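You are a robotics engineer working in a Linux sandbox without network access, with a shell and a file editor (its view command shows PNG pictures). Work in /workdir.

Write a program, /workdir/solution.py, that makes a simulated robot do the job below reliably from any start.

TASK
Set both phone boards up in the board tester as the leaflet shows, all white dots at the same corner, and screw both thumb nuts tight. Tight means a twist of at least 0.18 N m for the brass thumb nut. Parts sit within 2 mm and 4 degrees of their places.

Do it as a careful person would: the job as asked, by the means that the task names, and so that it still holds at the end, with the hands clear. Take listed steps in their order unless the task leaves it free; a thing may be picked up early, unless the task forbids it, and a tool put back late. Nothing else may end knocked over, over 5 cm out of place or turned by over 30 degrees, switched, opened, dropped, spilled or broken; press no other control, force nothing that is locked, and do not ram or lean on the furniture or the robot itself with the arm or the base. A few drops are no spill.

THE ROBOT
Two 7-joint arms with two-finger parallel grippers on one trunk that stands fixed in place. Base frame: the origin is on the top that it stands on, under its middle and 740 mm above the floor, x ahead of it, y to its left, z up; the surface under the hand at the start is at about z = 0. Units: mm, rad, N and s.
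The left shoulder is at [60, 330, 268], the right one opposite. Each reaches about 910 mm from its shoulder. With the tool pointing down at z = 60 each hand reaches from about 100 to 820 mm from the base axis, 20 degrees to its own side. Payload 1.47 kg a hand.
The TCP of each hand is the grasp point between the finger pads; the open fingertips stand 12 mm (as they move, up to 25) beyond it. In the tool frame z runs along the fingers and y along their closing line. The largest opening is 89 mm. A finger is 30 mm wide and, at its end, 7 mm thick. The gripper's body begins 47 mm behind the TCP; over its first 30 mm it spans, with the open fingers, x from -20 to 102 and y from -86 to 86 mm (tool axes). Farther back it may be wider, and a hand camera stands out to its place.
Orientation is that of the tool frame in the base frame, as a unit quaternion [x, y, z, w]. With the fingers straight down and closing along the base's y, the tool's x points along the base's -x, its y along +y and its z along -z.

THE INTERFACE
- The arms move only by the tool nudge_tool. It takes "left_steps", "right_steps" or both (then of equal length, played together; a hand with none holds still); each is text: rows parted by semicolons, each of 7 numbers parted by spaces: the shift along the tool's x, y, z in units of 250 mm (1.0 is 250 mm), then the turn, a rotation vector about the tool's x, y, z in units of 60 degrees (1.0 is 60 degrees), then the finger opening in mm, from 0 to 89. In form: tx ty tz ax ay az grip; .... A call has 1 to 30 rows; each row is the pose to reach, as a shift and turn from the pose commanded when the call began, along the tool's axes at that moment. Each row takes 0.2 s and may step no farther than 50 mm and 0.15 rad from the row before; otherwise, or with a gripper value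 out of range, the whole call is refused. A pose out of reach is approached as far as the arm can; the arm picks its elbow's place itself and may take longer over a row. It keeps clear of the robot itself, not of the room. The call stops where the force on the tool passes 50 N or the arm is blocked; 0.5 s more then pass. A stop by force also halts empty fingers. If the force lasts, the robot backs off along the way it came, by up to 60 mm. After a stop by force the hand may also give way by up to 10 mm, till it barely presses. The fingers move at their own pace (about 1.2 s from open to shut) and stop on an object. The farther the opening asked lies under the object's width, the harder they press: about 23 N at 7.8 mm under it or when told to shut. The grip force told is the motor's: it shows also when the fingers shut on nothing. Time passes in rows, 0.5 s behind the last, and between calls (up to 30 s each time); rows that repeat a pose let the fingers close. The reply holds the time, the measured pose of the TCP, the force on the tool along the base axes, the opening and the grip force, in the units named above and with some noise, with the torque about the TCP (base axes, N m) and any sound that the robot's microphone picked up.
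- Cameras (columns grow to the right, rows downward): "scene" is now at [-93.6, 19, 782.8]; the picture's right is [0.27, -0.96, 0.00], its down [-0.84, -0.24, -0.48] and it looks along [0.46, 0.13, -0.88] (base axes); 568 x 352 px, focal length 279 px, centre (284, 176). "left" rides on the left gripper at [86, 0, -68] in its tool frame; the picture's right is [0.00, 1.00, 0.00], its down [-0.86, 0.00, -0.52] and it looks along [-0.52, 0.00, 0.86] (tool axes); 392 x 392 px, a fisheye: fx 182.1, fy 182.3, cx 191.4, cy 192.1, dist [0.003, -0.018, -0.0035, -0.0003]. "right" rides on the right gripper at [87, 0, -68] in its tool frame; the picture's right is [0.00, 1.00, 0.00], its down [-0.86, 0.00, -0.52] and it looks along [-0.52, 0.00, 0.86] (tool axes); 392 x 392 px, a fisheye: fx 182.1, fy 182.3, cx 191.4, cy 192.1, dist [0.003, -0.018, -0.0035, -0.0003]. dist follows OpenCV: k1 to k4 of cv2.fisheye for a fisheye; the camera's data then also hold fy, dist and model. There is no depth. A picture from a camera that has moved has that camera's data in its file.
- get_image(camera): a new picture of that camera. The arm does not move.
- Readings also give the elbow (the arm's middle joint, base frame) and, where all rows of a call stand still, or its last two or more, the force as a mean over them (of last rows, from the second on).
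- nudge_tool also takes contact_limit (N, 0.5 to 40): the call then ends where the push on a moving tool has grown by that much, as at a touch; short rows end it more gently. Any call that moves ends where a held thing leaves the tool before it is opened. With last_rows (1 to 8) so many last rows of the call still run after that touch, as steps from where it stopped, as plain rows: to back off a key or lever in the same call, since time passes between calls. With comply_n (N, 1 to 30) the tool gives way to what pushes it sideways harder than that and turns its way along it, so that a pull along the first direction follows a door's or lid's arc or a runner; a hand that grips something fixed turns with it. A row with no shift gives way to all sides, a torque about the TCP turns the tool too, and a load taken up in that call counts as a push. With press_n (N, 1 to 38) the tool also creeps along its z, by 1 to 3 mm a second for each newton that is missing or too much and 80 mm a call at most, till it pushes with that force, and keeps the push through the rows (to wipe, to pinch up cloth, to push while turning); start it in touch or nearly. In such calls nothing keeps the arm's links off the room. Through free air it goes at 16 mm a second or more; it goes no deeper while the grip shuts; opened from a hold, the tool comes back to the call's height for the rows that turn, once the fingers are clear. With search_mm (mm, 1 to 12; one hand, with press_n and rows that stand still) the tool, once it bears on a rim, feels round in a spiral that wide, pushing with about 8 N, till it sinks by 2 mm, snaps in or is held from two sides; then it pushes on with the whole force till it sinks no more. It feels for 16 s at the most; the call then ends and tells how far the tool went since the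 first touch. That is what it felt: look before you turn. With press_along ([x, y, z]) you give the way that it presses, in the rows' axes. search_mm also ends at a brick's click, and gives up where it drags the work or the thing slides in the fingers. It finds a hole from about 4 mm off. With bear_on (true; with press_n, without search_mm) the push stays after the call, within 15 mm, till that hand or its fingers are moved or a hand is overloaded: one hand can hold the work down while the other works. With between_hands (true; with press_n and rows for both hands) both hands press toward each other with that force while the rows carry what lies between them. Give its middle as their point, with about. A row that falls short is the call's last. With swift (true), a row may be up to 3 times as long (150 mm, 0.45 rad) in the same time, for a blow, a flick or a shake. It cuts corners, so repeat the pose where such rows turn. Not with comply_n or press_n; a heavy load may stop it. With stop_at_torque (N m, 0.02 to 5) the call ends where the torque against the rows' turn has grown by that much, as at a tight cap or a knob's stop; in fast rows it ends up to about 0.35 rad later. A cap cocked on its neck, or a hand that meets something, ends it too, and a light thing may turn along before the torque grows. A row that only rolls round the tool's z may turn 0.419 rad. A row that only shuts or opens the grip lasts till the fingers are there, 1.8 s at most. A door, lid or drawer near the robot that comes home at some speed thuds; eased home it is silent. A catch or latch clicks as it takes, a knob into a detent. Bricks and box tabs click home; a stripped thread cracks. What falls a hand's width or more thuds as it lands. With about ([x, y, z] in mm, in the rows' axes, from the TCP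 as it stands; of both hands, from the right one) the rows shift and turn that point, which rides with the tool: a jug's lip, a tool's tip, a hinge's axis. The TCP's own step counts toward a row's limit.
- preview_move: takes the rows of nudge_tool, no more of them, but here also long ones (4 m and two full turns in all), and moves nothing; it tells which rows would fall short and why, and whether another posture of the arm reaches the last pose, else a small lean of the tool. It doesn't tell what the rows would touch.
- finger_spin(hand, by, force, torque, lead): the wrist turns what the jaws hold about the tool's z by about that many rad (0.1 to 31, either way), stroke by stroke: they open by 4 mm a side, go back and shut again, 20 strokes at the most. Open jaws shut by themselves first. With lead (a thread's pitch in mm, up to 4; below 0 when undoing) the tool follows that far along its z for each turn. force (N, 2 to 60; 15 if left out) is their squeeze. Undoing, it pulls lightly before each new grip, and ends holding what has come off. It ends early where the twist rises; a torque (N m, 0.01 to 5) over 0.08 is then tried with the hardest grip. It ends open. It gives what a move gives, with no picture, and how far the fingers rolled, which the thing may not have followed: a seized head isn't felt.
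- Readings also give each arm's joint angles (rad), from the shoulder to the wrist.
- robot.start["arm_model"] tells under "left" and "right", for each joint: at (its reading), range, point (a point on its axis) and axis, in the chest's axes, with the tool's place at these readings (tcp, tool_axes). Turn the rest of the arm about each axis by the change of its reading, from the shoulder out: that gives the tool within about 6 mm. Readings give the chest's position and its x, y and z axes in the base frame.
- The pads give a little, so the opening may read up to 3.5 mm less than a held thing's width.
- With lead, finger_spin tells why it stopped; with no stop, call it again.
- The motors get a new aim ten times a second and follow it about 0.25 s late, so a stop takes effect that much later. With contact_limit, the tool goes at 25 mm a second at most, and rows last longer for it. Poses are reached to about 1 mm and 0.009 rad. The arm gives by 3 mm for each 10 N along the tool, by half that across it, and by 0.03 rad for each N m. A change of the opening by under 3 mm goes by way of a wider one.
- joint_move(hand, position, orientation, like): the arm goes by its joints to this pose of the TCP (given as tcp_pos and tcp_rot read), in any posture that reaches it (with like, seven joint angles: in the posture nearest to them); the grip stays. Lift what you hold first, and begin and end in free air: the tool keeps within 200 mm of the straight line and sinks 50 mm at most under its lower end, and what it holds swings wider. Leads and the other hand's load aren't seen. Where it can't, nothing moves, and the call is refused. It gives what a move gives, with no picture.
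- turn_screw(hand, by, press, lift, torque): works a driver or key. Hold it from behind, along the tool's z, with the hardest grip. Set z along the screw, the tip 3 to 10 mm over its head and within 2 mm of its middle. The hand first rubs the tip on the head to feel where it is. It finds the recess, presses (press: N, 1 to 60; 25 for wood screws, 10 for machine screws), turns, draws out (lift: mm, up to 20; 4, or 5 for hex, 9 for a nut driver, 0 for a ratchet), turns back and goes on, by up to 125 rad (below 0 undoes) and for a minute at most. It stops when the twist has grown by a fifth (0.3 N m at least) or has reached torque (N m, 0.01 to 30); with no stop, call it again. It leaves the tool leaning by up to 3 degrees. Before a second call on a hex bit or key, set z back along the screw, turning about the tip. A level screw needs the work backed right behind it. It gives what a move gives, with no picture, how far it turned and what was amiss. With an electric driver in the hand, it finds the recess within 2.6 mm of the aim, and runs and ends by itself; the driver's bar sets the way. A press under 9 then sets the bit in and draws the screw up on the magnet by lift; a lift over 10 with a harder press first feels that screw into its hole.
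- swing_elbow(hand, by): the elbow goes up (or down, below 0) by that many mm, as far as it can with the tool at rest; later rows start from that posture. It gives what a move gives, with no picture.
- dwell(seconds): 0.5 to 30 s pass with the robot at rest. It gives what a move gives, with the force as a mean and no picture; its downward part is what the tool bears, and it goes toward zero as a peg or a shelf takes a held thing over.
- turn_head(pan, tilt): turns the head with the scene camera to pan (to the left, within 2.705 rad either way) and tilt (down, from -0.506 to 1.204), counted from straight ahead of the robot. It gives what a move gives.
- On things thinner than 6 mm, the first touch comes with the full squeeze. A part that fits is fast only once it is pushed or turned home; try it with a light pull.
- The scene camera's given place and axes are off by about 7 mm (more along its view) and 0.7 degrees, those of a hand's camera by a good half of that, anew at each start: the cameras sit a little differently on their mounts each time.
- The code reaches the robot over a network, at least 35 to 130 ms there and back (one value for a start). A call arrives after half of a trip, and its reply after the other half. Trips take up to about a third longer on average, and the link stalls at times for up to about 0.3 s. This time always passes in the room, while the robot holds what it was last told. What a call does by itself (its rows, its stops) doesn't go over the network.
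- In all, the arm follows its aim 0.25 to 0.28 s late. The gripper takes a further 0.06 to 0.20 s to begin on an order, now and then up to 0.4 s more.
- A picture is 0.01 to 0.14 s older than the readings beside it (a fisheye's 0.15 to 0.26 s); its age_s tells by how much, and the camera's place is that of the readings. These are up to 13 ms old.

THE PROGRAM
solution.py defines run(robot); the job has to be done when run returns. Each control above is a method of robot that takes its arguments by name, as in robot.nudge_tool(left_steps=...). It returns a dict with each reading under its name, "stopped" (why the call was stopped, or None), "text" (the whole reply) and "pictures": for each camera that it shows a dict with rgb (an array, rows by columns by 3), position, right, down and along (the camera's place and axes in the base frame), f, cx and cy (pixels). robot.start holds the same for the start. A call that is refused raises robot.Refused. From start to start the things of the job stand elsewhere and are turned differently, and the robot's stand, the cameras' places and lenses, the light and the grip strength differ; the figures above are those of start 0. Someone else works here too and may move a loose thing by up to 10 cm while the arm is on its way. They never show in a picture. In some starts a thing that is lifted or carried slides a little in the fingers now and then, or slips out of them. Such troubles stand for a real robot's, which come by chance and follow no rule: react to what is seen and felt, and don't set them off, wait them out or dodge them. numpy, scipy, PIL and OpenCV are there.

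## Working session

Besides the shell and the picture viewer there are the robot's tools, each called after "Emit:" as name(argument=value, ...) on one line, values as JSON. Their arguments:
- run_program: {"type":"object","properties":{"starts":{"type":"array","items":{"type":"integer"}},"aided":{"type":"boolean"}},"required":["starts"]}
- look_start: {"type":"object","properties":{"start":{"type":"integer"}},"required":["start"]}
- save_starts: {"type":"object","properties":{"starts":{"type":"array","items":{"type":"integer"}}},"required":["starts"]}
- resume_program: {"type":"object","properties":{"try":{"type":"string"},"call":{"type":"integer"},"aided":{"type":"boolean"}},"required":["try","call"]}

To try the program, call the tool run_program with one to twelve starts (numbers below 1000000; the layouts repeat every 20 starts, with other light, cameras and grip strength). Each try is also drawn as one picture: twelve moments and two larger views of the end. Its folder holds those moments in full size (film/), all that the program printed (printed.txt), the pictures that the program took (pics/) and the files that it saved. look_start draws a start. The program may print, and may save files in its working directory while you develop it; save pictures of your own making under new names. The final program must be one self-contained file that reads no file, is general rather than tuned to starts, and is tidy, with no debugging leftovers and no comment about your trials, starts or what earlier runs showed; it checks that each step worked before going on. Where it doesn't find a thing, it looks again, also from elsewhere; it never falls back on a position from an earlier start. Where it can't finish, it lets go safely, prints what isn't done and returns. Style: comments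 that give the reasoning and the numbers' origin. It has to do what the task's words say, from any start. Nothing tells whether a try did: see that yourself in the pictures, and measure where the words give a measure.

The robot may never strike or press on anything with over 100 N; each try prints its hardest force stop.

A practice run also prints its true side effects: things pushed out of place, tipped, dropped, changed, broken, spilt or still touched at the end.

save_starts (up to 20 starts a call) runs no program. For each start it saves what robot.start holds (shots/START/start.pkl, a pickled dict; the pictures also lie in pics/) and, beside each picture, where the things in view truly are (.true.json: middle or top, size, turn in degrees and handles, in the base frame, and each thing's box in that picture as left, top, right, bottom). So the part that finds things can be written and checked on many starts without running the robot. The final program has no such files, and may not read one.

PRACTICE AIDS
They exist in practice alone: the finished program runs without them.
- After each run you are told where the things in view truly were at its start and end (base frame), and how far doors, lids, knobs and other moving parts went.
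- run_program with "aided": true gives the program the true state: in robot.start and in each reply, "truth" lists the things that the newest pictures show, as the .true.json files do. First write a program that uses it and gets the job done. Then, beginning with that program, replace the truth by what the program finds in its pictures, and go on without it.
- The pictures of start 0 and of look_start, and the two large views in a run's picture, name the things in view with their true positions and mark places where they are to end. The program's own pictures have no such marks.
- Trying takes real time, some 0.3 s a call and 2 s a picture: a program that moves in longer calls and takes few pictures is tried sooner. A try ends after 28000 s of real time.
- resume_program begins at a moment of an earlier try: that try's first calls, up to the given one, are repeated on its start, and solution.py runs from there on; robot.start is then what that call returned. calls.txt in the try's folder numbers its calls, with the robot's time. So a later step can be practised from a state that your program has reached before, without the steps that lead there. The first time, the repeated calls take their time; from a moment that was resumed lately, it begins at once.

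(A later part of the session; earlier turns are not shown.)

```bash
cd /workdir && sed -n 1,500p src/d_job.py
```

```text
# ---------------------------------------------------------------------------- grips

LEVELS = (0.0, 9.0, 17.0)       # the mat, a wooden rest, and a riser on that
RAISED = 14.0                   # what lies higher is on a riser or on the tester
DEPTH = 6.0                     # the fingertips go so far under a part; a riser leaves them 8
PLAY = 10.0                     # the fingers open so much wider than what they are to take
UPRIGHT = rad(25)               # a nut that is let go leaning less than this falls upright
# A leaning hand clears the table up to these leans; a positive lean raises the camera.
TAKING_LEANS = rad((-20, -10, 0, 15, 30))
SETTING_LEANS = (rad(-20), rad(62))


def grip_pose(tips, yaw, lean, width):
    """The tool's pose with its fingertips at this point."""
    return tool_pose(tips, yaw, (0, lean, 0)) @ pose((0, 0, -fingertip(width)))


def grips(shape, face):
    """For each way to hold a part that lies with this face up: its cost, the tool's pose in
    the face's frame, and whether the next step can be done with it.

    A board goes into its pocket held in the middle, where the walls leave a gap. A part that
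    is to be passed to the other hand is held near an end. The other grips are for a part that
    lies close beside something, or so near an arm's own foot that the wrist has no room."""
    def grip(yaw, x, lean, width):
        tips = (x, 0, 15 * np.sin(lean) - DEPTH)    # a leaning finger's lower corner counts
        return level((0, 0, 0), yaw) @ grip_pose(tips, 0, lean, width)

    is_board = shape in BOARDS
    for yaw in (0, np.pi):
        for x in (0, -19, 19) if is_board else (0, -22, -44, 22, 44):
            for lean in rad((0, 15, 30, 45)):
                if face is shape:
                    serves = x == lean == 0 if is_board else x <= 0
                else:
                    serves = x != 0 and lean == 0
                yield abs(x) / 8 + 11 * lean, grip(yaw, x, lean, shape.width), serves
        for x in (0, -8, 8) if is_board else ():
            yield 2 + abs(x) / 8, grip(yaw + np.pi / 2, x, 0, shape.length), False


def nut_grips(where):
    """(cost, tool pose) for each way to take a nut. The fingertips go 4 mm past its head's
    middle, or 7 if it is upright, which leaves it room to slide on its way to the post.

    A nut that has tipped over is held across the way it leans, so that leaning the hand
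    rights it. Its cost is the tilt that will be left once it is set down. It may be held off
    the fingers' middle, which keeps them off whatever it leans against."""
    def across(yaw, lean, aside=0, depth=4):
        axes = tool_pose((0, 0, 0), yaw, (0, lean, 0))
        tips = apply(where, HEAD_MIDDLE * UP) + apply(axes, (aside, 0, depth))
        tips[2] = max(tips[2], 15 * abs(np.sin(lean)))      # a finger's corner is on the mat
        return grip_pose(tips, yaw, lean, NUT.width)

    tilt, heading = tilt_of(where), np.arctan2(where[1, 2], where[0, 2])
    if tilt < UPRIGHT:
        return [(0, across(yaw, 0, depth=7)) for yaw in rad(np.arange(0, 360, 20))]
    options = []
    for sign, yaw in ((1, heading), (-1, heading + np.pi)):
        for lean in TAKING_LEANS:
            needed = sign * tilt + lean
            left = abs(needed - np.clip(needed, *SETTING_LEANS))
            options += [(8 * left + 2 * abs(lean) + abs(needed) + abs(aside) / 5,
                         across(yaw, lean, aside)) for aside in (0, -9, 9)]
    return options


def stood_up(nut):
    """The upright pose with the nut's head at the same place."""
    return level(apply(nut, HEAD_MIDDLE * UP) - HEAD_MIDDLE * UP, 0)


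def viewpoint(arm, tool, where, shape):
    """The hovering pose, turned like this tool pose, that has the camera over the thing:
    from there its outline is a clean silhouette and the fingers hide little of it."""
    camera = apply(inv(where), (tool @ arm.mount)[:3, 3])[:2]
    limit = np.minimum(shape.outline.max(0), (50, 15))
    shift = where[:3, :2] @ (np.clip(camera, -limit, limit) - camera)
    return at_height(shifted(tool, shift), max(HOVER, tool[2, 3] + 25))


def hull(shape, where, margin=0.0):
    outline = shape.outline * (1 + margin / norm(shape.outline, axis=1, keepdims=True))
    return apply(where, [(x, y, z) for x, y in outline for z in (0, shape.top)])


def span(shape, held):
    """The width that a thing with this pose in the tool frame has between the fingers."""
    return np.ptp(hull(shape, held)[:, 1])


def grounded(views, shape, where):
    """Blur makes a height taken from apparent size err by a millimetre or so. A thing that
    lies flat within 2 mm of a level is taken to lie on it. Returns that pose, or None."""
    for z in LEVELS:
        if abs(where[2, 3] - z) < 2 and tilt_of(where) < 0.03:
            return fit_edges(views, shape, level((*where[:2, 3], z), yaw_of(where)), FLAT).where
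    return None


def between_pads(shape, held):
    """A thing's pose in the tool frame once the pads have squared and centred it."""
    held = held.copy()
    if shape is not NUT:
        across = held[:3, np.argmax(np.abs(held[1, :2]))]
        square = turn_between(across, np.array([0, np.sign(across[1]), 0]))
        held[:3, :3] = pose(turn=square)[:3, :3] @ held[:3, :3]
    return shifted(held, (0, -apply(held, shape.top / 2 * UP)[1], 0))


class Load:
    """What a hand holds. The camera shows a held thing up to 3 mm from where it is, so its
    pose is taken from before the grasp, and the pictures only tell how far it has slid."""

    def __init__(self, shape, held):
        self.shape = shape
        self.held = between_pads(shape, held)   # its pose in the tool frame
        self.seen = self.held                   # the same as the last picture showed it
        self.width = span(shape, self.held)

    def note(self, view):
        """Take note of how it looks when it has just been taken."""
        starts = [view.tool @ shifted(self.held, (x, 0, 0)) for x in (0, -2, 2)]
        fit = best_fit([view], self.shape, starts, JUST_TAKEN)
        if fit.good and close(view.tool @ self.held, fit.where, 5, 0.1):
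            self.seen = inv(view.tool) @ fit.where

    def follow(self, view):
        """Follow a slide between the pads; returns the fit."""
        starts = [shifted(view.tool @ self.seen, -z * UP) for z in (0, 2, 4, 6)]
        fit = best_fit([view], self.shape, starts, IN_HAND)
        if fit.good:
            seen = inv(view.tool) @ fit.where
            self.held = between_pads(self.shape, seen @ inv(self.seen) @ self.held)
            self.seen = seen
        return fit


def fingertips(tool, width):
    """Points spread over the ends of the two open fingers at this pose."""
    return apply(tool, [(x, side * ((width + PLAY) / 2 + y), fingertip(width))
                        for side in (1, -1) for x in (-15, 0, 15) for y in (0, 3.5, 7)])


def clutter(view, tips, floor):
    """The share of these points that would come down on something higher than the floor on
    which the thing lies. Only the mat and the rests' wood have known heights, and neither
    is in the way on a riser or the tester."""
    if floor > RAISED:
        return 0.0
    pixels = view.project(np.c_[tips[:, :2], np.full(len(tips), max(floor, LEVELS[1] / 2))])
    mat, wood = (likeness(view.colours(pixels), name) > 0.4 for name in ("mat", "wood"))
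    free = mat | (wood & (np.maximum(tips[:, 2], floor + 4) > LEVELS[1]))
    return np.mean(~free & view.shows(pixels))


def meeting(arm):
    """Where a hand holds a part out to the other: level, the camera on top, over the middle
    of the bench and so high that a plate hanging from it passes over the posts."""
    return tool_pose((330, 0, 190), -arm.sign * np.pi / 2, (0, np.pi / 2, 0))


# ---------------------------------------------------------------------------- the job

BENCH = (70, 660, -380, 590)    # x and y limits of what the hands can work on
REACH = 700.0                   # from the shoulder, with the fingers down
SUPPORT = {LOCATING: BASE, SIGNAL: LOCATING, PIN: BASE, LOGIC: PIN, PRESSURE: BASE, NUT: BASE}
SETBACKS = 30                   # so many failed attempts in all, and the job is given up
BOUTS = 7                       # a nut needs 40 to 45 rad, and a bout of turning gives 15 to 18
SPIN_TWIST = 1.3                # strokes of 2.6 rad from here keep the wrist in mid-range


class Job:
    def __init__(self, robot):
        self.robot = robot
        self.arms = [Arm(robot, "left"), Arm(robot, "right")]
        self.arm = None         # the one at work; the other is parked
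        self.overviews = [arm.view(robot.start["pictures"][arm.side]) for arm in self.arms]
        self.leaflet = None
        self.tester = None      # its pose when it was last seen
        self.tester_lost = False
        self.close_ups = []     # the views of what is being handled
        self.last_seen = {}     # for each thing's name, where to look first
        self.homes = {}         # for each shape, where it can be put back
        self.load = None
        self.failed = []        # where the fingertips were when a grasp came to nothing
        self.shaken = False     # whether something may have knocked the topmost board askew
        self.stacked = 0        # how many parts of the stack have been seen in place
        self.started = set()    # the posts (by their x) that have a nut on them
        # The turning that is left, as (post, torque). A nut that is tightened alone levers the
        # pressure plate's other end up by 8 mm, so the first is only run halfway down till
        # the second holds that end. Since each loads the other, the second is tried again.
        self.turns = [(-POST_X, None), (POST_X, TIGHT), (-POST_X, TIGHT), (POST_X, ENOUGH)]

    # ------------------------------------------------------------------------ the arms

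    def other(self, arm):
        return self.arms[arm is self.arms[0]]

    def choose(self, options, arms=None, opening=OPEN):
        """Of options(arm), a list of (cost, tool poses), the cheapest that an arm can do. The
        left arm comes first; the right one serves for what lies beyond its reach."""
        if self.arm:
            self.arm.lift_elbow()
        for arm in arms or self.arms:
            ranked = []
            for cost, poses in options(arm):
                room = min(arm.clearance(item, opening) for item in poses)
                if room < 6 or any(norm(item[:2, 3] - arm.shoulder) > REACH
                                   or apply(item, BODY)[:, 2].min() < 5 for item in poses):
                    continue
                # A wrist near the end of its range drags the elbow down into a cramped posture.
                twist = max(abs(arm.twist(item)) for item in poses)
                turn = abs(arm.twist(poses[0]) - arm.twist(arm.tool))
                cost += max(30 - room, 0) / 4 + 3 * max(twist - 1.9, 0) + turn / 4
                cost += 20 * sum(close(item, bar, 15, 0.4) for item in poses for bar in arm.barred)
                ranked.append((cost, poses))
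            if ranked:
                self.other(arm).park()
                self.arm = arm
            for _, poses in sorted(ranked, key=lambda item: item[0]):
                if all(arm.route(item) for item in poses):
                    return poses
        raise Setback("no hand can get there")

    def look_at(self, shape, where, z=HOVER, turn=None, leans=(0, 20, 40), arms=None):
        """A view of a thing from above, with the wrist turned as near to turn as may be."""
        def options(arm):
            for twist in np.arange(-2.4, 2.5, 0.3):
                wanted = arm.twist(arm.tool) if turn is None else turn * arm.sign
                for lean in rad(leans):
                    tool = tool_pose(where[:3, 3], arm.bearing(where) + twist, (0, lean, 0))
                    yield (3 * abs(twist - wanted) + 6 * lean,
                           [at_height(viewpoint(arm, tool, where, shape), z)])

        if self.arm and self.arm.wound:
            self.arm.park()
        station, = self.choose(options, arms)
        self.arm.travel(station)
        return self.arm.look()

    # ------------------------------------------------------------------------ finding

    def locate_leaflet(self):
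        """Till the leaflet is found, a hand can only look about from higher than its top."""
        left = self.arms[0]
        for place in (None, (320, 280), (320, 20), (400, 150)):
            if place:
                left.rise(LEAFLET_TOP + 55)
                left.move(line(left.tool, tool_pose((*place, left.tool[2, 3]), np.pi)))
                self.overviews.append(left.look())
            score, where = max(map(find_leaflet, self.overviews), key=lambda item: item[0])
            if score > 0.3:
                self.leaflet = where
                for arm in self.arms:
                    arm.leaflet = where
                return
        raise Unfinished("the leaflet was not found, so the hands cannot keep clear of it")

    def allowed(self, places):
        """On the bench, and not where the leaflet's drawings or an arm's foot would show."""
        x, y, _ = np.moveaxis(apply(inv(self.leaflet), places), -1, 0)
        feet = np.min([norm(places[..., :2] - arm.shoulder, axis=-1) for arm in self.arms], axis=0)
        return (~((x > -5) & (np.abs(y) < LEAFLET_HALF + 15 + x)) & (feet > 85)
                & (places[..., 0] > BENCH[0]) & (places[..., 0] < BENCH[1])
                & (places[..., 1] > BENCH[2]) & (places[..., 1] < BENCH[3]))

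    def spot(self, view, shape, area, z):
        """Scored sightings in a view, leaving out a nut that is on its post already."""
        if shape is NUT:
            for post in self.started:
                view.hide(hull(NUT, self.tester @ pose((post, 0, NUT.seat)), 6))
        return [item for item in spot(view, shape, area, z, self.allowed) if item[0] > 0.25]

    def survey(self, turn):
        """New overviews of the bench, from four places high over it."""
        self.overviews = []
        for place in ((250, -130), (440, -80), (430, 280), (230, 130)):
            try:
                self.overviews.append(self.look_at(NUT, level((*place, 0), 0), 260, turn,
                                                   leans=(20, 40), arms=[self.arm or self.arms[0]]))
            except Setback:
                continue

    def sightings(self, shape):
        """Places where a thing may lie, likeliest first. When those are used up, the bench
        is surveyed again, and then once more with the hand turned."""
        if shape.name in self.last_seen:
            yield self.last_seen[shape.name]
        faces = [shape]
        for turn in (None, -0.8, 0.8):
            if turn:
                self.survey(turn)
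                faces = [shape, UNDERSIDE[shape]] if shape in BOARDS else faces
            found = [item for view in self.overviews for face in faces
                     for item in self.spot(view, face, BENCH, 20 if face is shape else 5)]
            tried = []
            for _, where in sorted(found, key=lambda item: -item[0]):
                if len(tried) <= len(faces) and all(apart(where, other) > 50 for other in tried):
                    tried.append(where)
                    yield where

    def examine(self, view, shape, near):
        """Measure a thing that is expected near a pose but may have been moved by 100 mm.
        It lies on the mat, on its rest or on the tester. Returns its pose, or None."""
        x, y, z = near[:3, 3]
        for height in (0,) if shape is BASE else sorted((0, 17, 35), key=lambda h: abs(h - z)):
            found = self.spot(view, shape, (x - 140, x + 140, y - 140, y + 140), height + shape.top)
            for _, rough in sorted(found, key=lambda item: apart(item[1], near)):
                if shape is NUT:
                    return rough
                fit = measure([view], shape, rough)
                if believable(view, shape, fit):
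                    where = grounded([view], shape, fit.where)
                    return fit.where if where is None else where
        return None

    def find_tester(self):
        """Returns a view of the tester from high over it, and its pose as that has it."""
        for where in self.sightings(BASE):
            try:
                view = self.look_at(BASE, where, 200, 1.8, (10, 25), self.arm and [self.arm])
            except Setback:
                continue
            where = self.examine(view, BASE, where)
            if where is not None:
                self.tester = self.last_seen[BASE.name] = at_height(where, 0)
                self.tester_lost = False
                return view, where
        raise Missing("the tester was not found")

    def calibrate(self):
        """Find the camera's true place on the hand from views of the tester from all round."""
        first, where = self.find_tester()
        views = [first] + [self.look_at(BASE, self.tester, HOVER, turn, (10, 25), [self.arm])
                           for turn in (1.8, 0, -1.8)]
        shift, where = camera_shift(views, BASE, where)
        for view in views:
            view.correct(shift)
        fit = fit_edges(views, BASE, where, FLAT, (5, 3, 2, 1.5, 1.5), calibrate=True)
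        if fit.quality < 0.84:      # right fits score over 0.9, wrong ones under 0.8
            raise Setback("the views of the tester do not agree")
        self.arm.correction = shift @ fit.correction
        self.arm.calibrated = True
        self.tester = self.last_seen[BASE.name] = fit.where

    def measure_stack(self, view, shape):
        """The tester's pose, taken from what this shape is to rest on or be guided by. Also
        tells whether the tester stood where the view was aimed."""
        expected = self.tester
        fit = fit_edges([view], BASE, expected, UNMOVED)
        if not fit.good or fit.quality < 0.75:
            where = self.examine(view, BASE, expected)
            if where is None:
                self.tester_lost = True
                raise Setback("the tester is not where it was seen")
            fit = fit_edges([view], BASE, where, ANY_HEIGHT)
        self.tester = self.last_seen[BASE.name] = at_height(fit.where, 0)
        if not close(self.tester, expected, 15, 0.15):
            return self.tester, False
        support = SUPPORT[shape]
        if support is not BASE:
            fit = fit_edges([view], support, fit.where @ pose(support.seat * UP), FLAT)
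        if not fit.good:
            raise Setback(f"the {support.name} could not be measured")
        return fit.where @ pose(-support.seat * UP), True

    def inspect(self, shape):
        """Look at the tester from above. Returns the view and the tester's pose."""
        def options(arm):
            for yaw in (0, np.pi):
                touch = self.tester @ grip_pose(shape.seat * UP, yaw, 0, 0)
                yield 0, [viewpoint(arm, touch, self.tester, BASE), touch]

        for _ in range(3):
            self.arm.travel(self.choose(options, [self.arm])[0])
            view = self.arm.look()
            stack, steady = self.measure_stack(view, shape)
            if steady:
                return view, stack
        raise Setback("the tester does not keep its place")

    # ------------------------------------------------------------------------ handling

    def doubt(self, view, shape, where, tool):
        """A cost for fingers that would come down on something, or near where they failed."""
        tips = fingertips(tool, span(shape, inv(tool) @ where))
        failures = sum(max(1 - norm(tips[:, None] - item, axis=2).min(1).max() / 15, 0)
                       for item in self.failed)
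        return 30 * clutter(view, tips, hull(shape, where)[:, 2].min()) + 20 * failures

    def slide_clear(self, shape, where):
        """Drag a thing out from beside whatever leaves the fingers no room, to where most
        bare ground lies round it. The fingertips stand 6 mm inside its long sides."""
        arm, corners = self.arm, hull(shape, where)
        floor, middle, top = corners[:, 2].min(), corners.mean(0), corners[:, 2].max()
        lying, half = level((*middle[:2], floor), yaw_of(where)), shape.outline.max(0)
        patch = np.array([(x, y, 0) for x in np.linspace(-1, 1, 13) * (half[0] + 5)
                          for y in np.linspace(-1, 1, 9) * (half[1] + 15)])
        opening = max(shape.width - 26, 4)

        def options(_):
            for step in np.c_[np.vstack([disc(0, 0, 25), disc(0, 0, 40)]), np.zeros(32)]:
                points = np.vstack([patch + step / 2, patch + step])
                points = apply(lying, points[(np.abs(points[:, :2]) > half + 3).any(1)])
                cost = len(points) * (clutter(self.close_ups[0], points, floor)
                                      + np.mean(~self.allowed(points)))
                for yaw in (0, np.pi):
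                    tool = lying @ grip_pose((top - floor) * UP, yaw, 0, opening)
                    yield cost, [tool, shifted(tool, lying[:3, :3] @ step)]

        start, end = self.choose(options, [arm])
        arm.grip(opening)
        arm.travel(at_height(start, max(HOVER - 10, start[2, 3] + 20)))
        arm.approach(start, 9, fall=3)
        if arm.feel(shifted(start, (middle[2] - top - 3) * UP)):
            arm.drag(end, stride=3.0, force=4)

    def take(self, shape, where, tool, slack):
        """Grasp and lift a thing; the fingers may be stopped up to slack short of this pose.
        One that has dropped and has twice been missed is slid to another place instead."""
        arm = self.arm
        elsewhere = [tips for tips in self.failed
                     if norm((tips.mean(0) - where[:3, 3])[:2]) > shape.length / 2 + 5]
        if len(self.failed) >= len(elsewhere) + 2 and hull(shape, where)[:, 2].min() < RAISED:
            self.failed = elsewhere
            self.slide_clear(shape, where)
            raise Setback(f"the {shape.name} had to be slid clear")
        width = span(shape, inv(tool) @ where)
        arm.grip(width + PLAY)
        arm.approach(tool, 15)
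        self.failed.append(fingertips(tool, width))
        # The fingertips reach farther as they close, and would then press on the ground and
        # drag it along. So they feel for it that much deeper first, and keep just 0.7 mm of
        # it (2 N), to be sure of a board's thin edge.
        lowest = shifted(tool, (fingertip(arm.opening) - fingertip(width)) * UP)
        short = max(arm.tool[2, 3] - lowest[2, 3] - 0.7, 0) if arm.feel(lowest) else 0
        if short > slack:
            raise Setback(f"the fingers met something on the way to the {shape.name}")
        arm.settle(shifted(tool, short * UP), 0.8)
        arm.grip(width - 8)
        if not arm.holds(width):
            raise Setback(f"the fingers did not close on the {shape.name}")
        self.failed.pop()
        self.load = Load(shape, inv(arm.tool) @ where)
        self.load.note(arm.look())
        for view in self.overviews:
            view.hide(hull(shape, where, 12))
        arm.rise()
        self.check_hold()

    def check_hold(self):
        if not self.arm.holds(self.load.width):
            raise Setback(f"the {self.load.shape.name} slipped out of the fingers")

    def let_go(self):
        self.last_seen[self.load.shape.name] = self.arm.tool @ self.load.held
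        self.arm.grip(self.load.width + PLAY)
        self.load = None
        self.arm.rise(max(HOVER, self.arm.tool[2, 3] + 20))
        self.arm.grip(OPEN)

    def aim(self, place):
        """Carry the held thing to the tester and measure both. The tester is seen just as the
        thing was before the grasp, so the camera's errors mostly cancel. Returns the tool
        pose that sets the thing at this place."""
        arm, load, shape = self.arm, self.load, self.load.shape
        for _ in range(3):
            target = self.tester @ place @ inv(load.held)
            arm.travel(viewpoint(arm, target, self.tester, SUPPORT[shape]))
            view = arm.look()
            self.check_hold()
            fit = load.follow(view)
            if not fit.good:
                raise Setback(f"the {shape.name} is not in the hand as it should be")
            view.hide(hull(shape, fit.where))
            stack, steady = self.measure_stack(view, shape)
            if steady:
                target = stack @ place @ inv(load.held)
                arm.move(line(arm.tool, at_height(target, arm.tool[2, 3])))
                return target
        raise Setback("the tester does not keep its place")

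    def free_spots(self, size):
        """(cost, place) for a few patches of bare mat, of about this radius, near the hand."""
        bare = False
        for view in self.overviews + self.close_ups:
            places, image, seen = view.plan(BENCH, 0, 4.0)
            bare = bare | (seen & (likeness(image, "mat") > 0.3))
        bare = cv2.medianBlur((bare & self.allowed(places)).astype(np.uint8), 3)
        room = cv2.distanceTransform(np.pad(bare, 1), cv2.DIST_L2, 3)[1:-1, 1:-1] * 4.0

        def within(point, distance):
            return np.maximum(distance - norm(places[..., :2] - point, axis=2), 0)

        # The hand reaches about 130 mm sideways at the height of the posts and the leaflet,
        # and its wrist is cramped within 280 mm of the trunk or of a shoulder.
        cramped = [within(point, 280) for point in ((0, 0), *(arm.shoulder for arm in self.arms))]
        cost = (np.maximum(size + 35 - room, 0) + norm(places - self.arm.tool[:3, 3], axis=2) / 25
```

```bash
cd /workdir && sed -n 501,970p src/d_job.py
```

```text
                + (within(self.tester[:2, 3], 200) + sum(cramped)
                   + np.maximum(apply(inv(self.leaflet), places)[..., 0] + 130, 0)) / 3)
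        cost[(room < size + 5) | (within(self.arm.shoulder, REACH - 60) == 0)] = np.inf
        cost += 20 * (within(self.arms[0].shoulder, REACH - 60) == 0)   # it does most of the work
        for _ in range(3):
            cell = np.unravel_index(np.argmin(cost), cost.shape)
            if np.isfinite(cost[cell]):
                yield cost[cell], places[cell]
            cost[norm(places - places[cell], axis=2) < 80] = np.inf

    def put_back(self):
        """Set the load down where it came from or, failing that, on the bare mat and as nearly
        upright as the hand can lean."""
        arm, load, held = self.arm, self.load, self.load.held
        needed = np.arctan2(held[0, 2], -held[2, 2])
        options = []
        if load.shape in self.homes:
            options += [(-100, [self.homes[load.shape] @ level((0, 0, 0), yaw) @ inv(held)])
                        for yaw in (0, np.pi)]
        for cost, place in self.free_spots(load.shape.length / 2):
            for lean in np.clip(needed, *SETTING_LEANS) * np.array([1, 0.75, 0.5, 0]):
                for yaw in rad(np.arange(0, 360, 20)):
                    tool = tool_pose((0, 0, 0), yaw, (0, lean, 0))
                    corners = hull(load.shape, tool @ held)
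                    lowest = min(apply(tool, finger_corners(load.width, 1))[:, 2].min(),
                                 corners[:, 2].min())
                    options.append((cost / 4 + 15 * abs(needed - lean),
                                    [shifted(tool, place - (*corners.mean(0)[:2], lowest))]))
        tool, = self.choose(lambda _: options, [arm])
        arm.travel(at_height(tool, max(HOVER, tool[2, 3])))
        arm.approach(tool, 12, fall=3)
        self.check_hold()
        arm.feel(shifted(tool, -4 * UP))
        self.let_go()

    def hand_over(self, shape):
        """Turn a part that lay upside down over: the other hand takes it from its other side,
        with 8 mm between its fingers and those that hold it."""
        giver, taker, load = self.arm, self.other(self.arm), self.load
        giver.rise(meeting(giver)[2, 3])
        giver.travel(meeting(giver))
        self.check_hold()
        part = giver.tool @ load.held @ pose(load.shape.top * UP) @ FLIP
        x, _, z = apply(inv(giver.tool), part[:3, 3])
        tool = giver.tool @ pose((38 * np.sign(x), 0, z - DEPTH + fingertip(load.width))) @ FLIP
        try:
            taker.grip(load.width + PLAY)
            taker.travel(tool @ pose(-80 * UP))
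            taker.move(line(taker.tool, tool @ pose(-20 * UP), stride=15))
            if not taker.feel(tool):
                taker.settle(tool, 1)
                taker.grip(load.width - 8)
            if not taker.holds(load.width):
                raise Setback(f"the other hand did not get hold of the {shape.name}")
            self.arm, self.load = taker, Load(shape, inv(taker.tool) @ part)
        finally:
            empty = self.other(self.arm)
            empty.grip(load.width + PLAY)
            empty.play(line(empty.tool, empty.tool @ pose(-80 * UP), stride=15))
            empty.grip(OPEN)
            empty.park()
            self.arm.travel(tool_pose(self.arm.tool[:3, 3], yaw_and_lean(self.arm.tool)[0]))

    def recover(self):
        """Empty the hand and bring it up, whatever went wrong. What has dropped is looked for
        under the hand."""
        arm, load = self.arm, self.load
        if load and not arm.holds(load.width):
            self.last_seen[load.shape.name] = level((*arm.tool[:2, 3], 0), yaw_of(arm.tool))
            self.load, self.shaken = None, True
        if self.load:
            arm.rise()
            self.put_back()
        elif arm:
            arm.grip(arm.gap + 12)
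            arm.rise()
            arm.grip(OPEN)

    # ------------------------------------------------------------------------ the stack

    def close_in(self, shape):
        """Find a part and hover over it. Returns the face that is up, its pose, the grip to
        take it with, and whether that serves for the next step."""
        def options(arm):
            for cost, grip, serves in grips(shape, face):
                take, put = where @ grip, self.tester @ pose(shape.seat * UP) @ grip
                poses = [take, viewpoint(arm, take, where, face)]
                cost += 10 * sum(close(poses[1], item, 60, 0.6) for item in blind)
                if view:
                    cost += self.doubt(view, face, where, take)
                    # Each view favours other grips, so the hand is ever less ready to move on.
                    cost -= 12 * (looks - 1) * close(arm.tool, poses[1], 25, 0.25)
                yield cost + 15, poses
                if serves and face is shape:
                    yield cost, poses + [put, viewpoint(arm, put, self.tester, SUPPORT[shape])]
                elif serves:
                    yield cost, poses + [meeting(arm)]

        blind = []      # where the hand was when it did not show: glare may hide it from one side
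        for where in self.sightings(shape):
            face, view, looks = shape, None, 0
            try:
                for _ in range(7):
                    take, station, *onward = self.choose(
                        options, view and [self.arm, self.other(self.arm)])
                    if not self.arm.calibrated:
                        self.calibrate()
                        view = None
                    elif view and close(self.arm.tool, station, 25, 0.25):
                        grip = inv(where) @ take
                        return face, self.second_look(view, face, where, take), grip, bool(onward)
                    else:
                        self.arm.travel(station)
                        view, looks = self.arm.look(), looks + 1
                        face, where = self.examine_part(view, shape, where)
            except Setback:
                blind.append(self.arm.tool)
        raise Missing(f"the {shape.name} was not found within reach")

    def examine_part(self, view, shape, near):
        for face in (shape, UNDERSIDE[shape]):
            where = self.examine(view, face, near)
            if where is not None:
                self.close_ups = [view]
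                self.last_seen[shape.name] = where
                return face, where
        raise Setback(f"the {shape.name} is not where it was seen")

    def second_look(self, view, face, where, tool):
        """One view may be 5 mm and 15 degrees out for a part that lies on no known level."""
        if grounded([view], face, where) is not None:
            return where
        self.arm.move(line(self.arm.tool, at_height(tool, self.arm.tool[2, 3])))
        views = [view, self.arm.look()]
        fit = measure(views, face, where)
        if not believable(view, face, fit):
            return where
        flat = grounded(views, face, fit.where)
        return fit.where if flat is None else flat

    def put_board(self, shape):
        """The fingertips land on the plate, or on the pocket's 3 mm walls, with the board
        just over the pocket; let go there, it slips in between the walls."""
        arm = self.arm
        target = self.aim(pose(shape.seat * UP))
        landing = at_height(target, max(target[2, 3], shape.seat + fingertip(shape.width)))
        arm.approach(landing, 6.5)
        arm.feel(shifted(landing, -1 * UP))
        if arm.tool[2, 3] > landing[2, 3] + 5:
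            raise Setback(f"the {shape.name} met something over its pocket")
        arm.settle(at_height(target, arm.tool[2, 3]), 0.5)
        self.let_go()

    def put_plate(self, shape):
        """The holes catch the posts' pointed ends within 1 mm. That is about as well as the
        arm can be aimed, so a plate that lands on the ends (17 mm and more over its seat) is
        pressed on, or else felt home. The fingertips land before it does, and it slides down
        the rest of the way."""
        arm = self.arm
        target = self.aim(pose(shape.seat * UP))
        arm.approach(target, POST_TOP + 2 - shape.seat)
        for search in (None, 0, 3, 4, 0):
            on_ends = (arm.tool @ self.load.held)[2, 3] > THREAD_TOP
            if search is not None:
                arm.press(search if on_ends else 0)
            arm.feel(at_height(arm.tool, target[2, 3] - 3))
            self.check_hold()
            if arm.tool[2, 3] < target[2, 3] + DEPTH + 5:
                return self.let_go()
        raise Setback(f"the {shape.name} does not go onto the posts")

    def sits(self, shape):
        """Tell whether a part lies in its place; coax a board that lies just beside it."""
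        for _ in range(4):
            view, stack = self.inspect(shape)
            seat = stack @ pose(shape.seat * UP)
            fit = fit_edges([view], shape, seat, FLAT if shape in BOARDS else ANY_HEIGHT)
            near = (believable(view, shape, fit) and abs(fit.where[2, 3] - seat[2, 3]) < 5
                    and close(at_height(fit.where, seat[2, 3]), seat, 2, rad(2.5)))
            if shape not in BOARDS:     # the posts leave a plate no other place so near
                return near and dot_contrast(view, shape, fit.where) > 0.08
            where = fit.where if near else self.examine(view, shape, seat)
            if where is None or apart(where, seat) > 25 or abs(yaw_of(inv(seat) @ where)) > rad(20):
                return False
            if self.press_home(shape, where, seat):
                return True
        return False

    def press_home(self, shape, where, seat):
        """Touch a board with the shut fingertips and tell whether it lies in its pocket; on a
        wall it stands 2.5 mm higher. From there it is dragged on, 4 mm farther than needed,
        since up to 3.5 are lost in the give of arm and pads, and the far wall stops it."""
        arm = self.arm
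        turn = np.pi * (where[:3, 0] @ arm.tool[:3, 0] < 0)
        start, end = (grip_pose((*item[:2, 3], shape.seat + CHIP_TOP), yaw_of(item) + turn, 0, 0)
                      for item in (where, seat))
        arm.grip(4)
        arm.move(line(arm.tool, at_height(start, arm.tool[2, 3])))
        arm.approach(start, 9, fall=3)
        touched = arm.feel(shifted(start, -3 * UP))
        home = touched and abs(arm.tool[2, 3] - start[2, 3]) < 1.3
        if touched and not home:
            way = (end[:3, 3] - start[:3, 3]) / (apart(end, start) + 1e-6)
            arm.drag(shifted(end, 4 * way), stride=0.5, force=3)
            self.square_up(shape, end)
        arm.rise()
        arm.grip(OPEN)
        return home

    def square_up(self, shape, over_seat):
        """A board with one long edge up on a wall hardly slides. The fingers close 1 mm over
        the walls: they push that edge in, and pass over a board that lies in its pocket."""
        arm = self.arm
        tool = at_height(over_seat, shape.seat + WALL + 1 + fingertip(shape.width))
        arm.rise(arm.tool[2, 3] + 9)
        arm.grip(shape.width + PLAY)
        arm.move(line(arm.tool, at_height(tool, arm.tool[2, 3])))
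        arm.approach(tool, fall=6)
        if arm.tool[2, 3] < tool[2, 3] + 1.5:
            arm.settle(tool, 0.6)
            arm.grip(shape.width - 6)
            arm.grip(shape.width + PLAY)

    def stack_next(self):
        shape = STACK[self.stacked]
        face, where, grip, serves = self.close_in(shape)
        on_tester = apart(where, self.tester) < 60 and where[2, 3] > BASE_TOP - 5
        if on_tester and face is shape and close(at_height(where, 0), self.tester, 25, rad(20)):
            if self.sits(shape):
                self.stacked += 1
                return
            face, where, grip, serves = self.close_in(shape)
        # A plate that has dropped, or stands off its seat, may have a board askew under it.
        covers_board = shape in (PIN, PRESSURE)
        shaken, self.shaken = self.shaken, on_tester
        if covers_board and shaken and not on_tester:
            self.stacked -= 1
            return
        # It is no help to put a part back where it can only be taken awkwardly.
        if serves and abs(grip[0, 3]) < 1 and not on_tester:
            self.homes.setdefault(shape, where)
        elif shape in self.homes and apart(where, self.homes[shape]) < 20:
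            del self.homes[shape]
        self.take(face, where, where @ grip, DEPTH + max(face.top - 3, 2))
        if not serves or (covers_board and on_tester):
            raise Setback(f"the {shape.name} has to be set down and taken anew")
        if face is not shape:
            self.hand_over(shape)
            raise Setback(f"the {shape.name} lay upside down")
        if shape in BOARDS:
            self.put_board(shape)
        else:
            self.put_plate(shape)
        if not self.sits(shape):
            raise Setback(f"the {shape.name} is not in its place")
        self.stacked, self.shaken = self.stacked + 1, False

    # ------------------------------------------------------------------------ the nuts

    def measure_nut(self, near):
        """A loose nut's pose, from one view from above and one from the side."""
        near = stood_up(near)
        for _ in range(4):
            above = self.look_at(NUT, near, leans=(0, 20))
            if not self.arm.calibrated:
                self.calibrate()
                continue
            near, before = self.examine(above, NUT, near), near
            if near is None:
                raise Setback("the thumb nut is not where it was seen")
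            if apart(near, before) < 20:
                break
        else:
            raise Setback("the thumb nut does not keep its place")
        yaw = yaw_and_lean(above.tool)[0]
        self.arm.travel(*self.choose(lambda arm: [
            (abs(turn), [tool_pose((*near[:2, 3], HOVER - 10), yaw + turn)])
            for turn in np.arange(-3, 3.1, 0.5)], [self.arm]))
        views = self.close_ups = [above, self.arm.look()]
        where, misfit = fit_nut(views, apply(near, HEAD_MIDDLE * UP))
        # Its silhouette hardly tells which way up a nut stands, but its edges do. Those of a nut
        # on its head score 0.76 and more if it is, and else under 0.6.
        fit = fit_edges(views, NUT_ON_HEAD, shifted(stood_up(where), 3 * UP), ANY_HEIGHT)
        if fit.quality > 0.68:
            return fit.where @ pose(NUT_HEIGHT * UP) @ FLIP
        fit = fit_edges(views, NUT, stood_up(where), ANY_HEIGHT)
        if fit.quality > 0.75:
            flat = grounded(views, NUT, fit.where)
            return fit.where if flat is None else flat
        if misfit > 0.08:
            raise Setback("the two views of the thumb nut do not agree")
        return stood_up(where) if tilt_of(where) < UPRIGHT else where

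    def fetch_nut(self):
        """Take a loose nut. Returns False if it had tipped over and has been stood up."""
        for near in self.sightings(NUT):
            try:
                where = self.measure_nut(near)
                tool, = self.choose(lambda arm: [
                    (cost + self.doubt(self.close_ups[0], NUT, where, tool) / 3, [tool])
                    for cost, tool in nut_grips(where)], [self.arm], NUT.width + 2 * PLAY)
                break
            except Setback:
                continue
        else:
            raise Missing("no loose thumb nut was found within reach")
        upright = tilt_of(where) < UPRIGHT
        self.homes.pop(NUT, None)
        if upright:
            where = self.homes[NUT] = level(where[:3, 3], yaw_of(tool))
        self.last_seen[NUT.name] = where
        self.arm.travel(at_height(tool, HOVER - 10))
        self.take(NUT, where, tool, 6.5 if upright else 3.5)
        if not upright:
            self.put_back()
        return upright

    def over_post(self, post):
        """A nut's place on a post, turned so that a hand that holds it can begin a stroke."""
        def options(arm):
            for twist in np.arange(-2.4, 2.5, 0.3):
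                yaw = arm.bearing(seat) + twist
                tool = grip_pose(apply(seat, (HUB_HEIGHT + 2) * UP), yaw, 0, NUT.width)
                yield (3 * abs(twist - SPIN_TWIST),
                       [tool, viewpoint(arm, tool, self.tester, BASE)])

        seat = self.tester @ pose((post, 0, NUT.seat))
        tool, _ = self.choose(options, [self.arm])
        return level((post, 0, NUT.seat), yaw_of(inv(self.tester) @ tool))

    def put_nut(self, post):
        """A nut that has found the post's end sinks to where the thread begins. Feeling round
        with one that is on already would drag the tester along, so it is first just pressed."""
        arm = self.arm
        target = self.aim(self.over_post(post))
        arm.approach(target, POST_TOP + 2 - NUT.seat)
        for search in (0, 3, 3):
            arm.feel(at_height(arm.tool, target[2, 3]))
            if (arm.tool @ self.load.held)[2, 3] > POST_TOP + 3:
                raise Setback("the thumb nut was stopped over its post")
            arm.press(search)
            self.check_hold()
            if (arm.tool @ self.load.held)[2, 3] < THREAD_TOP + 2.5:
                self.load = None
                self.started.add(post)
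                del self.last_seen[NUT.name]
                return
        raise Setback("the thumb nut does not go onto its post")

    def inspect_nut(self, post):
        """Look at a nut on its post from above and, with the hand over it, from the side.
        Returns how far it stands over its seat, and the tool's pose for turning it."""
        arm = self.arm
        grip = self.over_post(post) @ grip_pose((0, 0, HUB_HEIGHT + 2), 0, 0, NUT.width)
        arm.rise()
        arm.grip(OPEN)
        for _ in range(3):
            arm.travel(viewpoint(arm, self.tester @ grip, self.tester, BASE))
            view = arm.look()
            stack, steady = self.measure_stack(view, NUT)
            if steady:
                break
        else:
            raise Setback("the tester does not keep its place")
        arm.move(line(arm.tool, at_height(stack @ grip, arm.tool[2, 3])))
        seats = [self.tester @ pose((post, 0, NUT.seat + z)) for z in (0, 3, 6)]
        fit = best_fit([view, arm.look()], NUT, seats, ANY_HEIGHT)
        if fit.quality < 0.55 or apart(fit.where, seats[0]) > 4:
            self.started.discard(post)
            raise Setback("the thumb nut is not on its post")
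        return fit.where[2, 3] - NUT.seat, self.tester @ grip

    def reach_for_nut(self, tool):
        """Bring the open fingers round a nut that is on its post."""
        arm = self.arm
        arm.grip(NUT.width + 12)
        arm.approach(tool)
        if arm.tool[2, 3] > tool[2, 3] + 3:
            raise Setback("the fingers met something on the way to the thumb nut")
        arm.settle(tool, 0.8)

    def turn_next(self):
        """The hand sinks a little too fast as it turns, so it is set anew for each bout. The
        camera may give a nut's height 1 mm too small or 2 mm too great."""
        post, torque = self.turns[0]
        if post in self.started:
            height, tool = self.inspect_nut(post)
            self.reach_for_nut(tool)
        elif any(self.fetch_nut() for _ in range(5)):
            height = THREAD_TOP - NUT.seat
            self.put_nut(post)
        else:
            raise Setback("the thumb nut does not stay upright")
        for _ in range(BOUTS):
            halfway = 2 * np.pi * max(height - 3, 0.2) / THREAD_PITCH
            tight = self.arm.spin(31 if torque else min(halfway, 31), torque or TIGHT)
            before, (height, tool) = height, self.inspect_nut(post)
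            if (tight and height < 4) if torque else height < 4.6:
                self.turns.pop(0)
                return
            if torque and before - 1.2 < height < 4:
                torque = ENOUGH     # it hardly sinks any more, so the fingers slip on it
            self.reach_for_nut(tool)
            if tight:
                self.arm.spin(-2 * np.pi, TIGHT)
                raise Setback("the thumb nut jams before it is down")
        raise Setback("the thumb nut does not come tight")

    # ------------------------------------------------------------------------ the whole

    def step(self):
        """Do the next thing that is to be done."""
        if self.leaflet is None:
            self.locate_leaflet()
        elif not any(arm.calibrated for arm in self.arms):
            self.calibrate()
        elif self.arm.wound:
            self.arm.park()
        elif not self.arm.calibrated:   # it has only helped out
            self.arm.park()
            self.arm = self.other(self.arm)
        elif self.tester_lost:
            self.find_tester()
        elif self.stacked < len(STACK):
            self.stack_next()
        else:
            self.turn_next()

    def work(self):
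        """A ValueError comes from a fit that had nothing to go on; a new look mends that too."""
        setbacks, trouble = 0, False
        while self.turns:
            try:
                if trouble:
                    self.recover()
                trouble = False
                self.step()
            except (Setback, Missing, ValueError, self.robot.Refused) as reason:
                setbacks += SETBACKS / 3 if isinstance(reason, Missing) else 1
                trouble = True
                if setbacks >= SETBACKS:
                    raise Unfinished(f"too many attempts failed, the last as {reason}") from reason
                print(f"Trying again: {reason}")

    def stand_clear(self):
        """Leave the hand empty and high over the work."""
        try:
            self.recover()
        except (Setback, self.robot.Refused):
            # What cannot be taken back to its place is set down right under the hand.
            self.arm.feel(at_height(self.arm.tool, 0))
            self.arm.grip(self.arm.gap + 12)
        if self.arm:
            self.arm.play(line(self.arm.tool, at_height(self.arm.tool, 220), stride=20))

    def left_to_do(self):
        parts = [f"the {shape.name} is not in place" for shape in STACK[self.stacked:]]
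        loose = len({post for post, _ in self.turns})
        return "; ".join([*parts, f"{loose} of the thumb nuts may not be tight"])


def run(robot):
    job = Job(robot)
    try:
        job.work()
        print("Both boards are set up in the tester and both thumb nuts are tight.")
    except Unfinished as reason:
        print(f"Not finished, as {reason}. Not done: {job.left_to_do()}.")
    finally:
        job.stand_clear()
```

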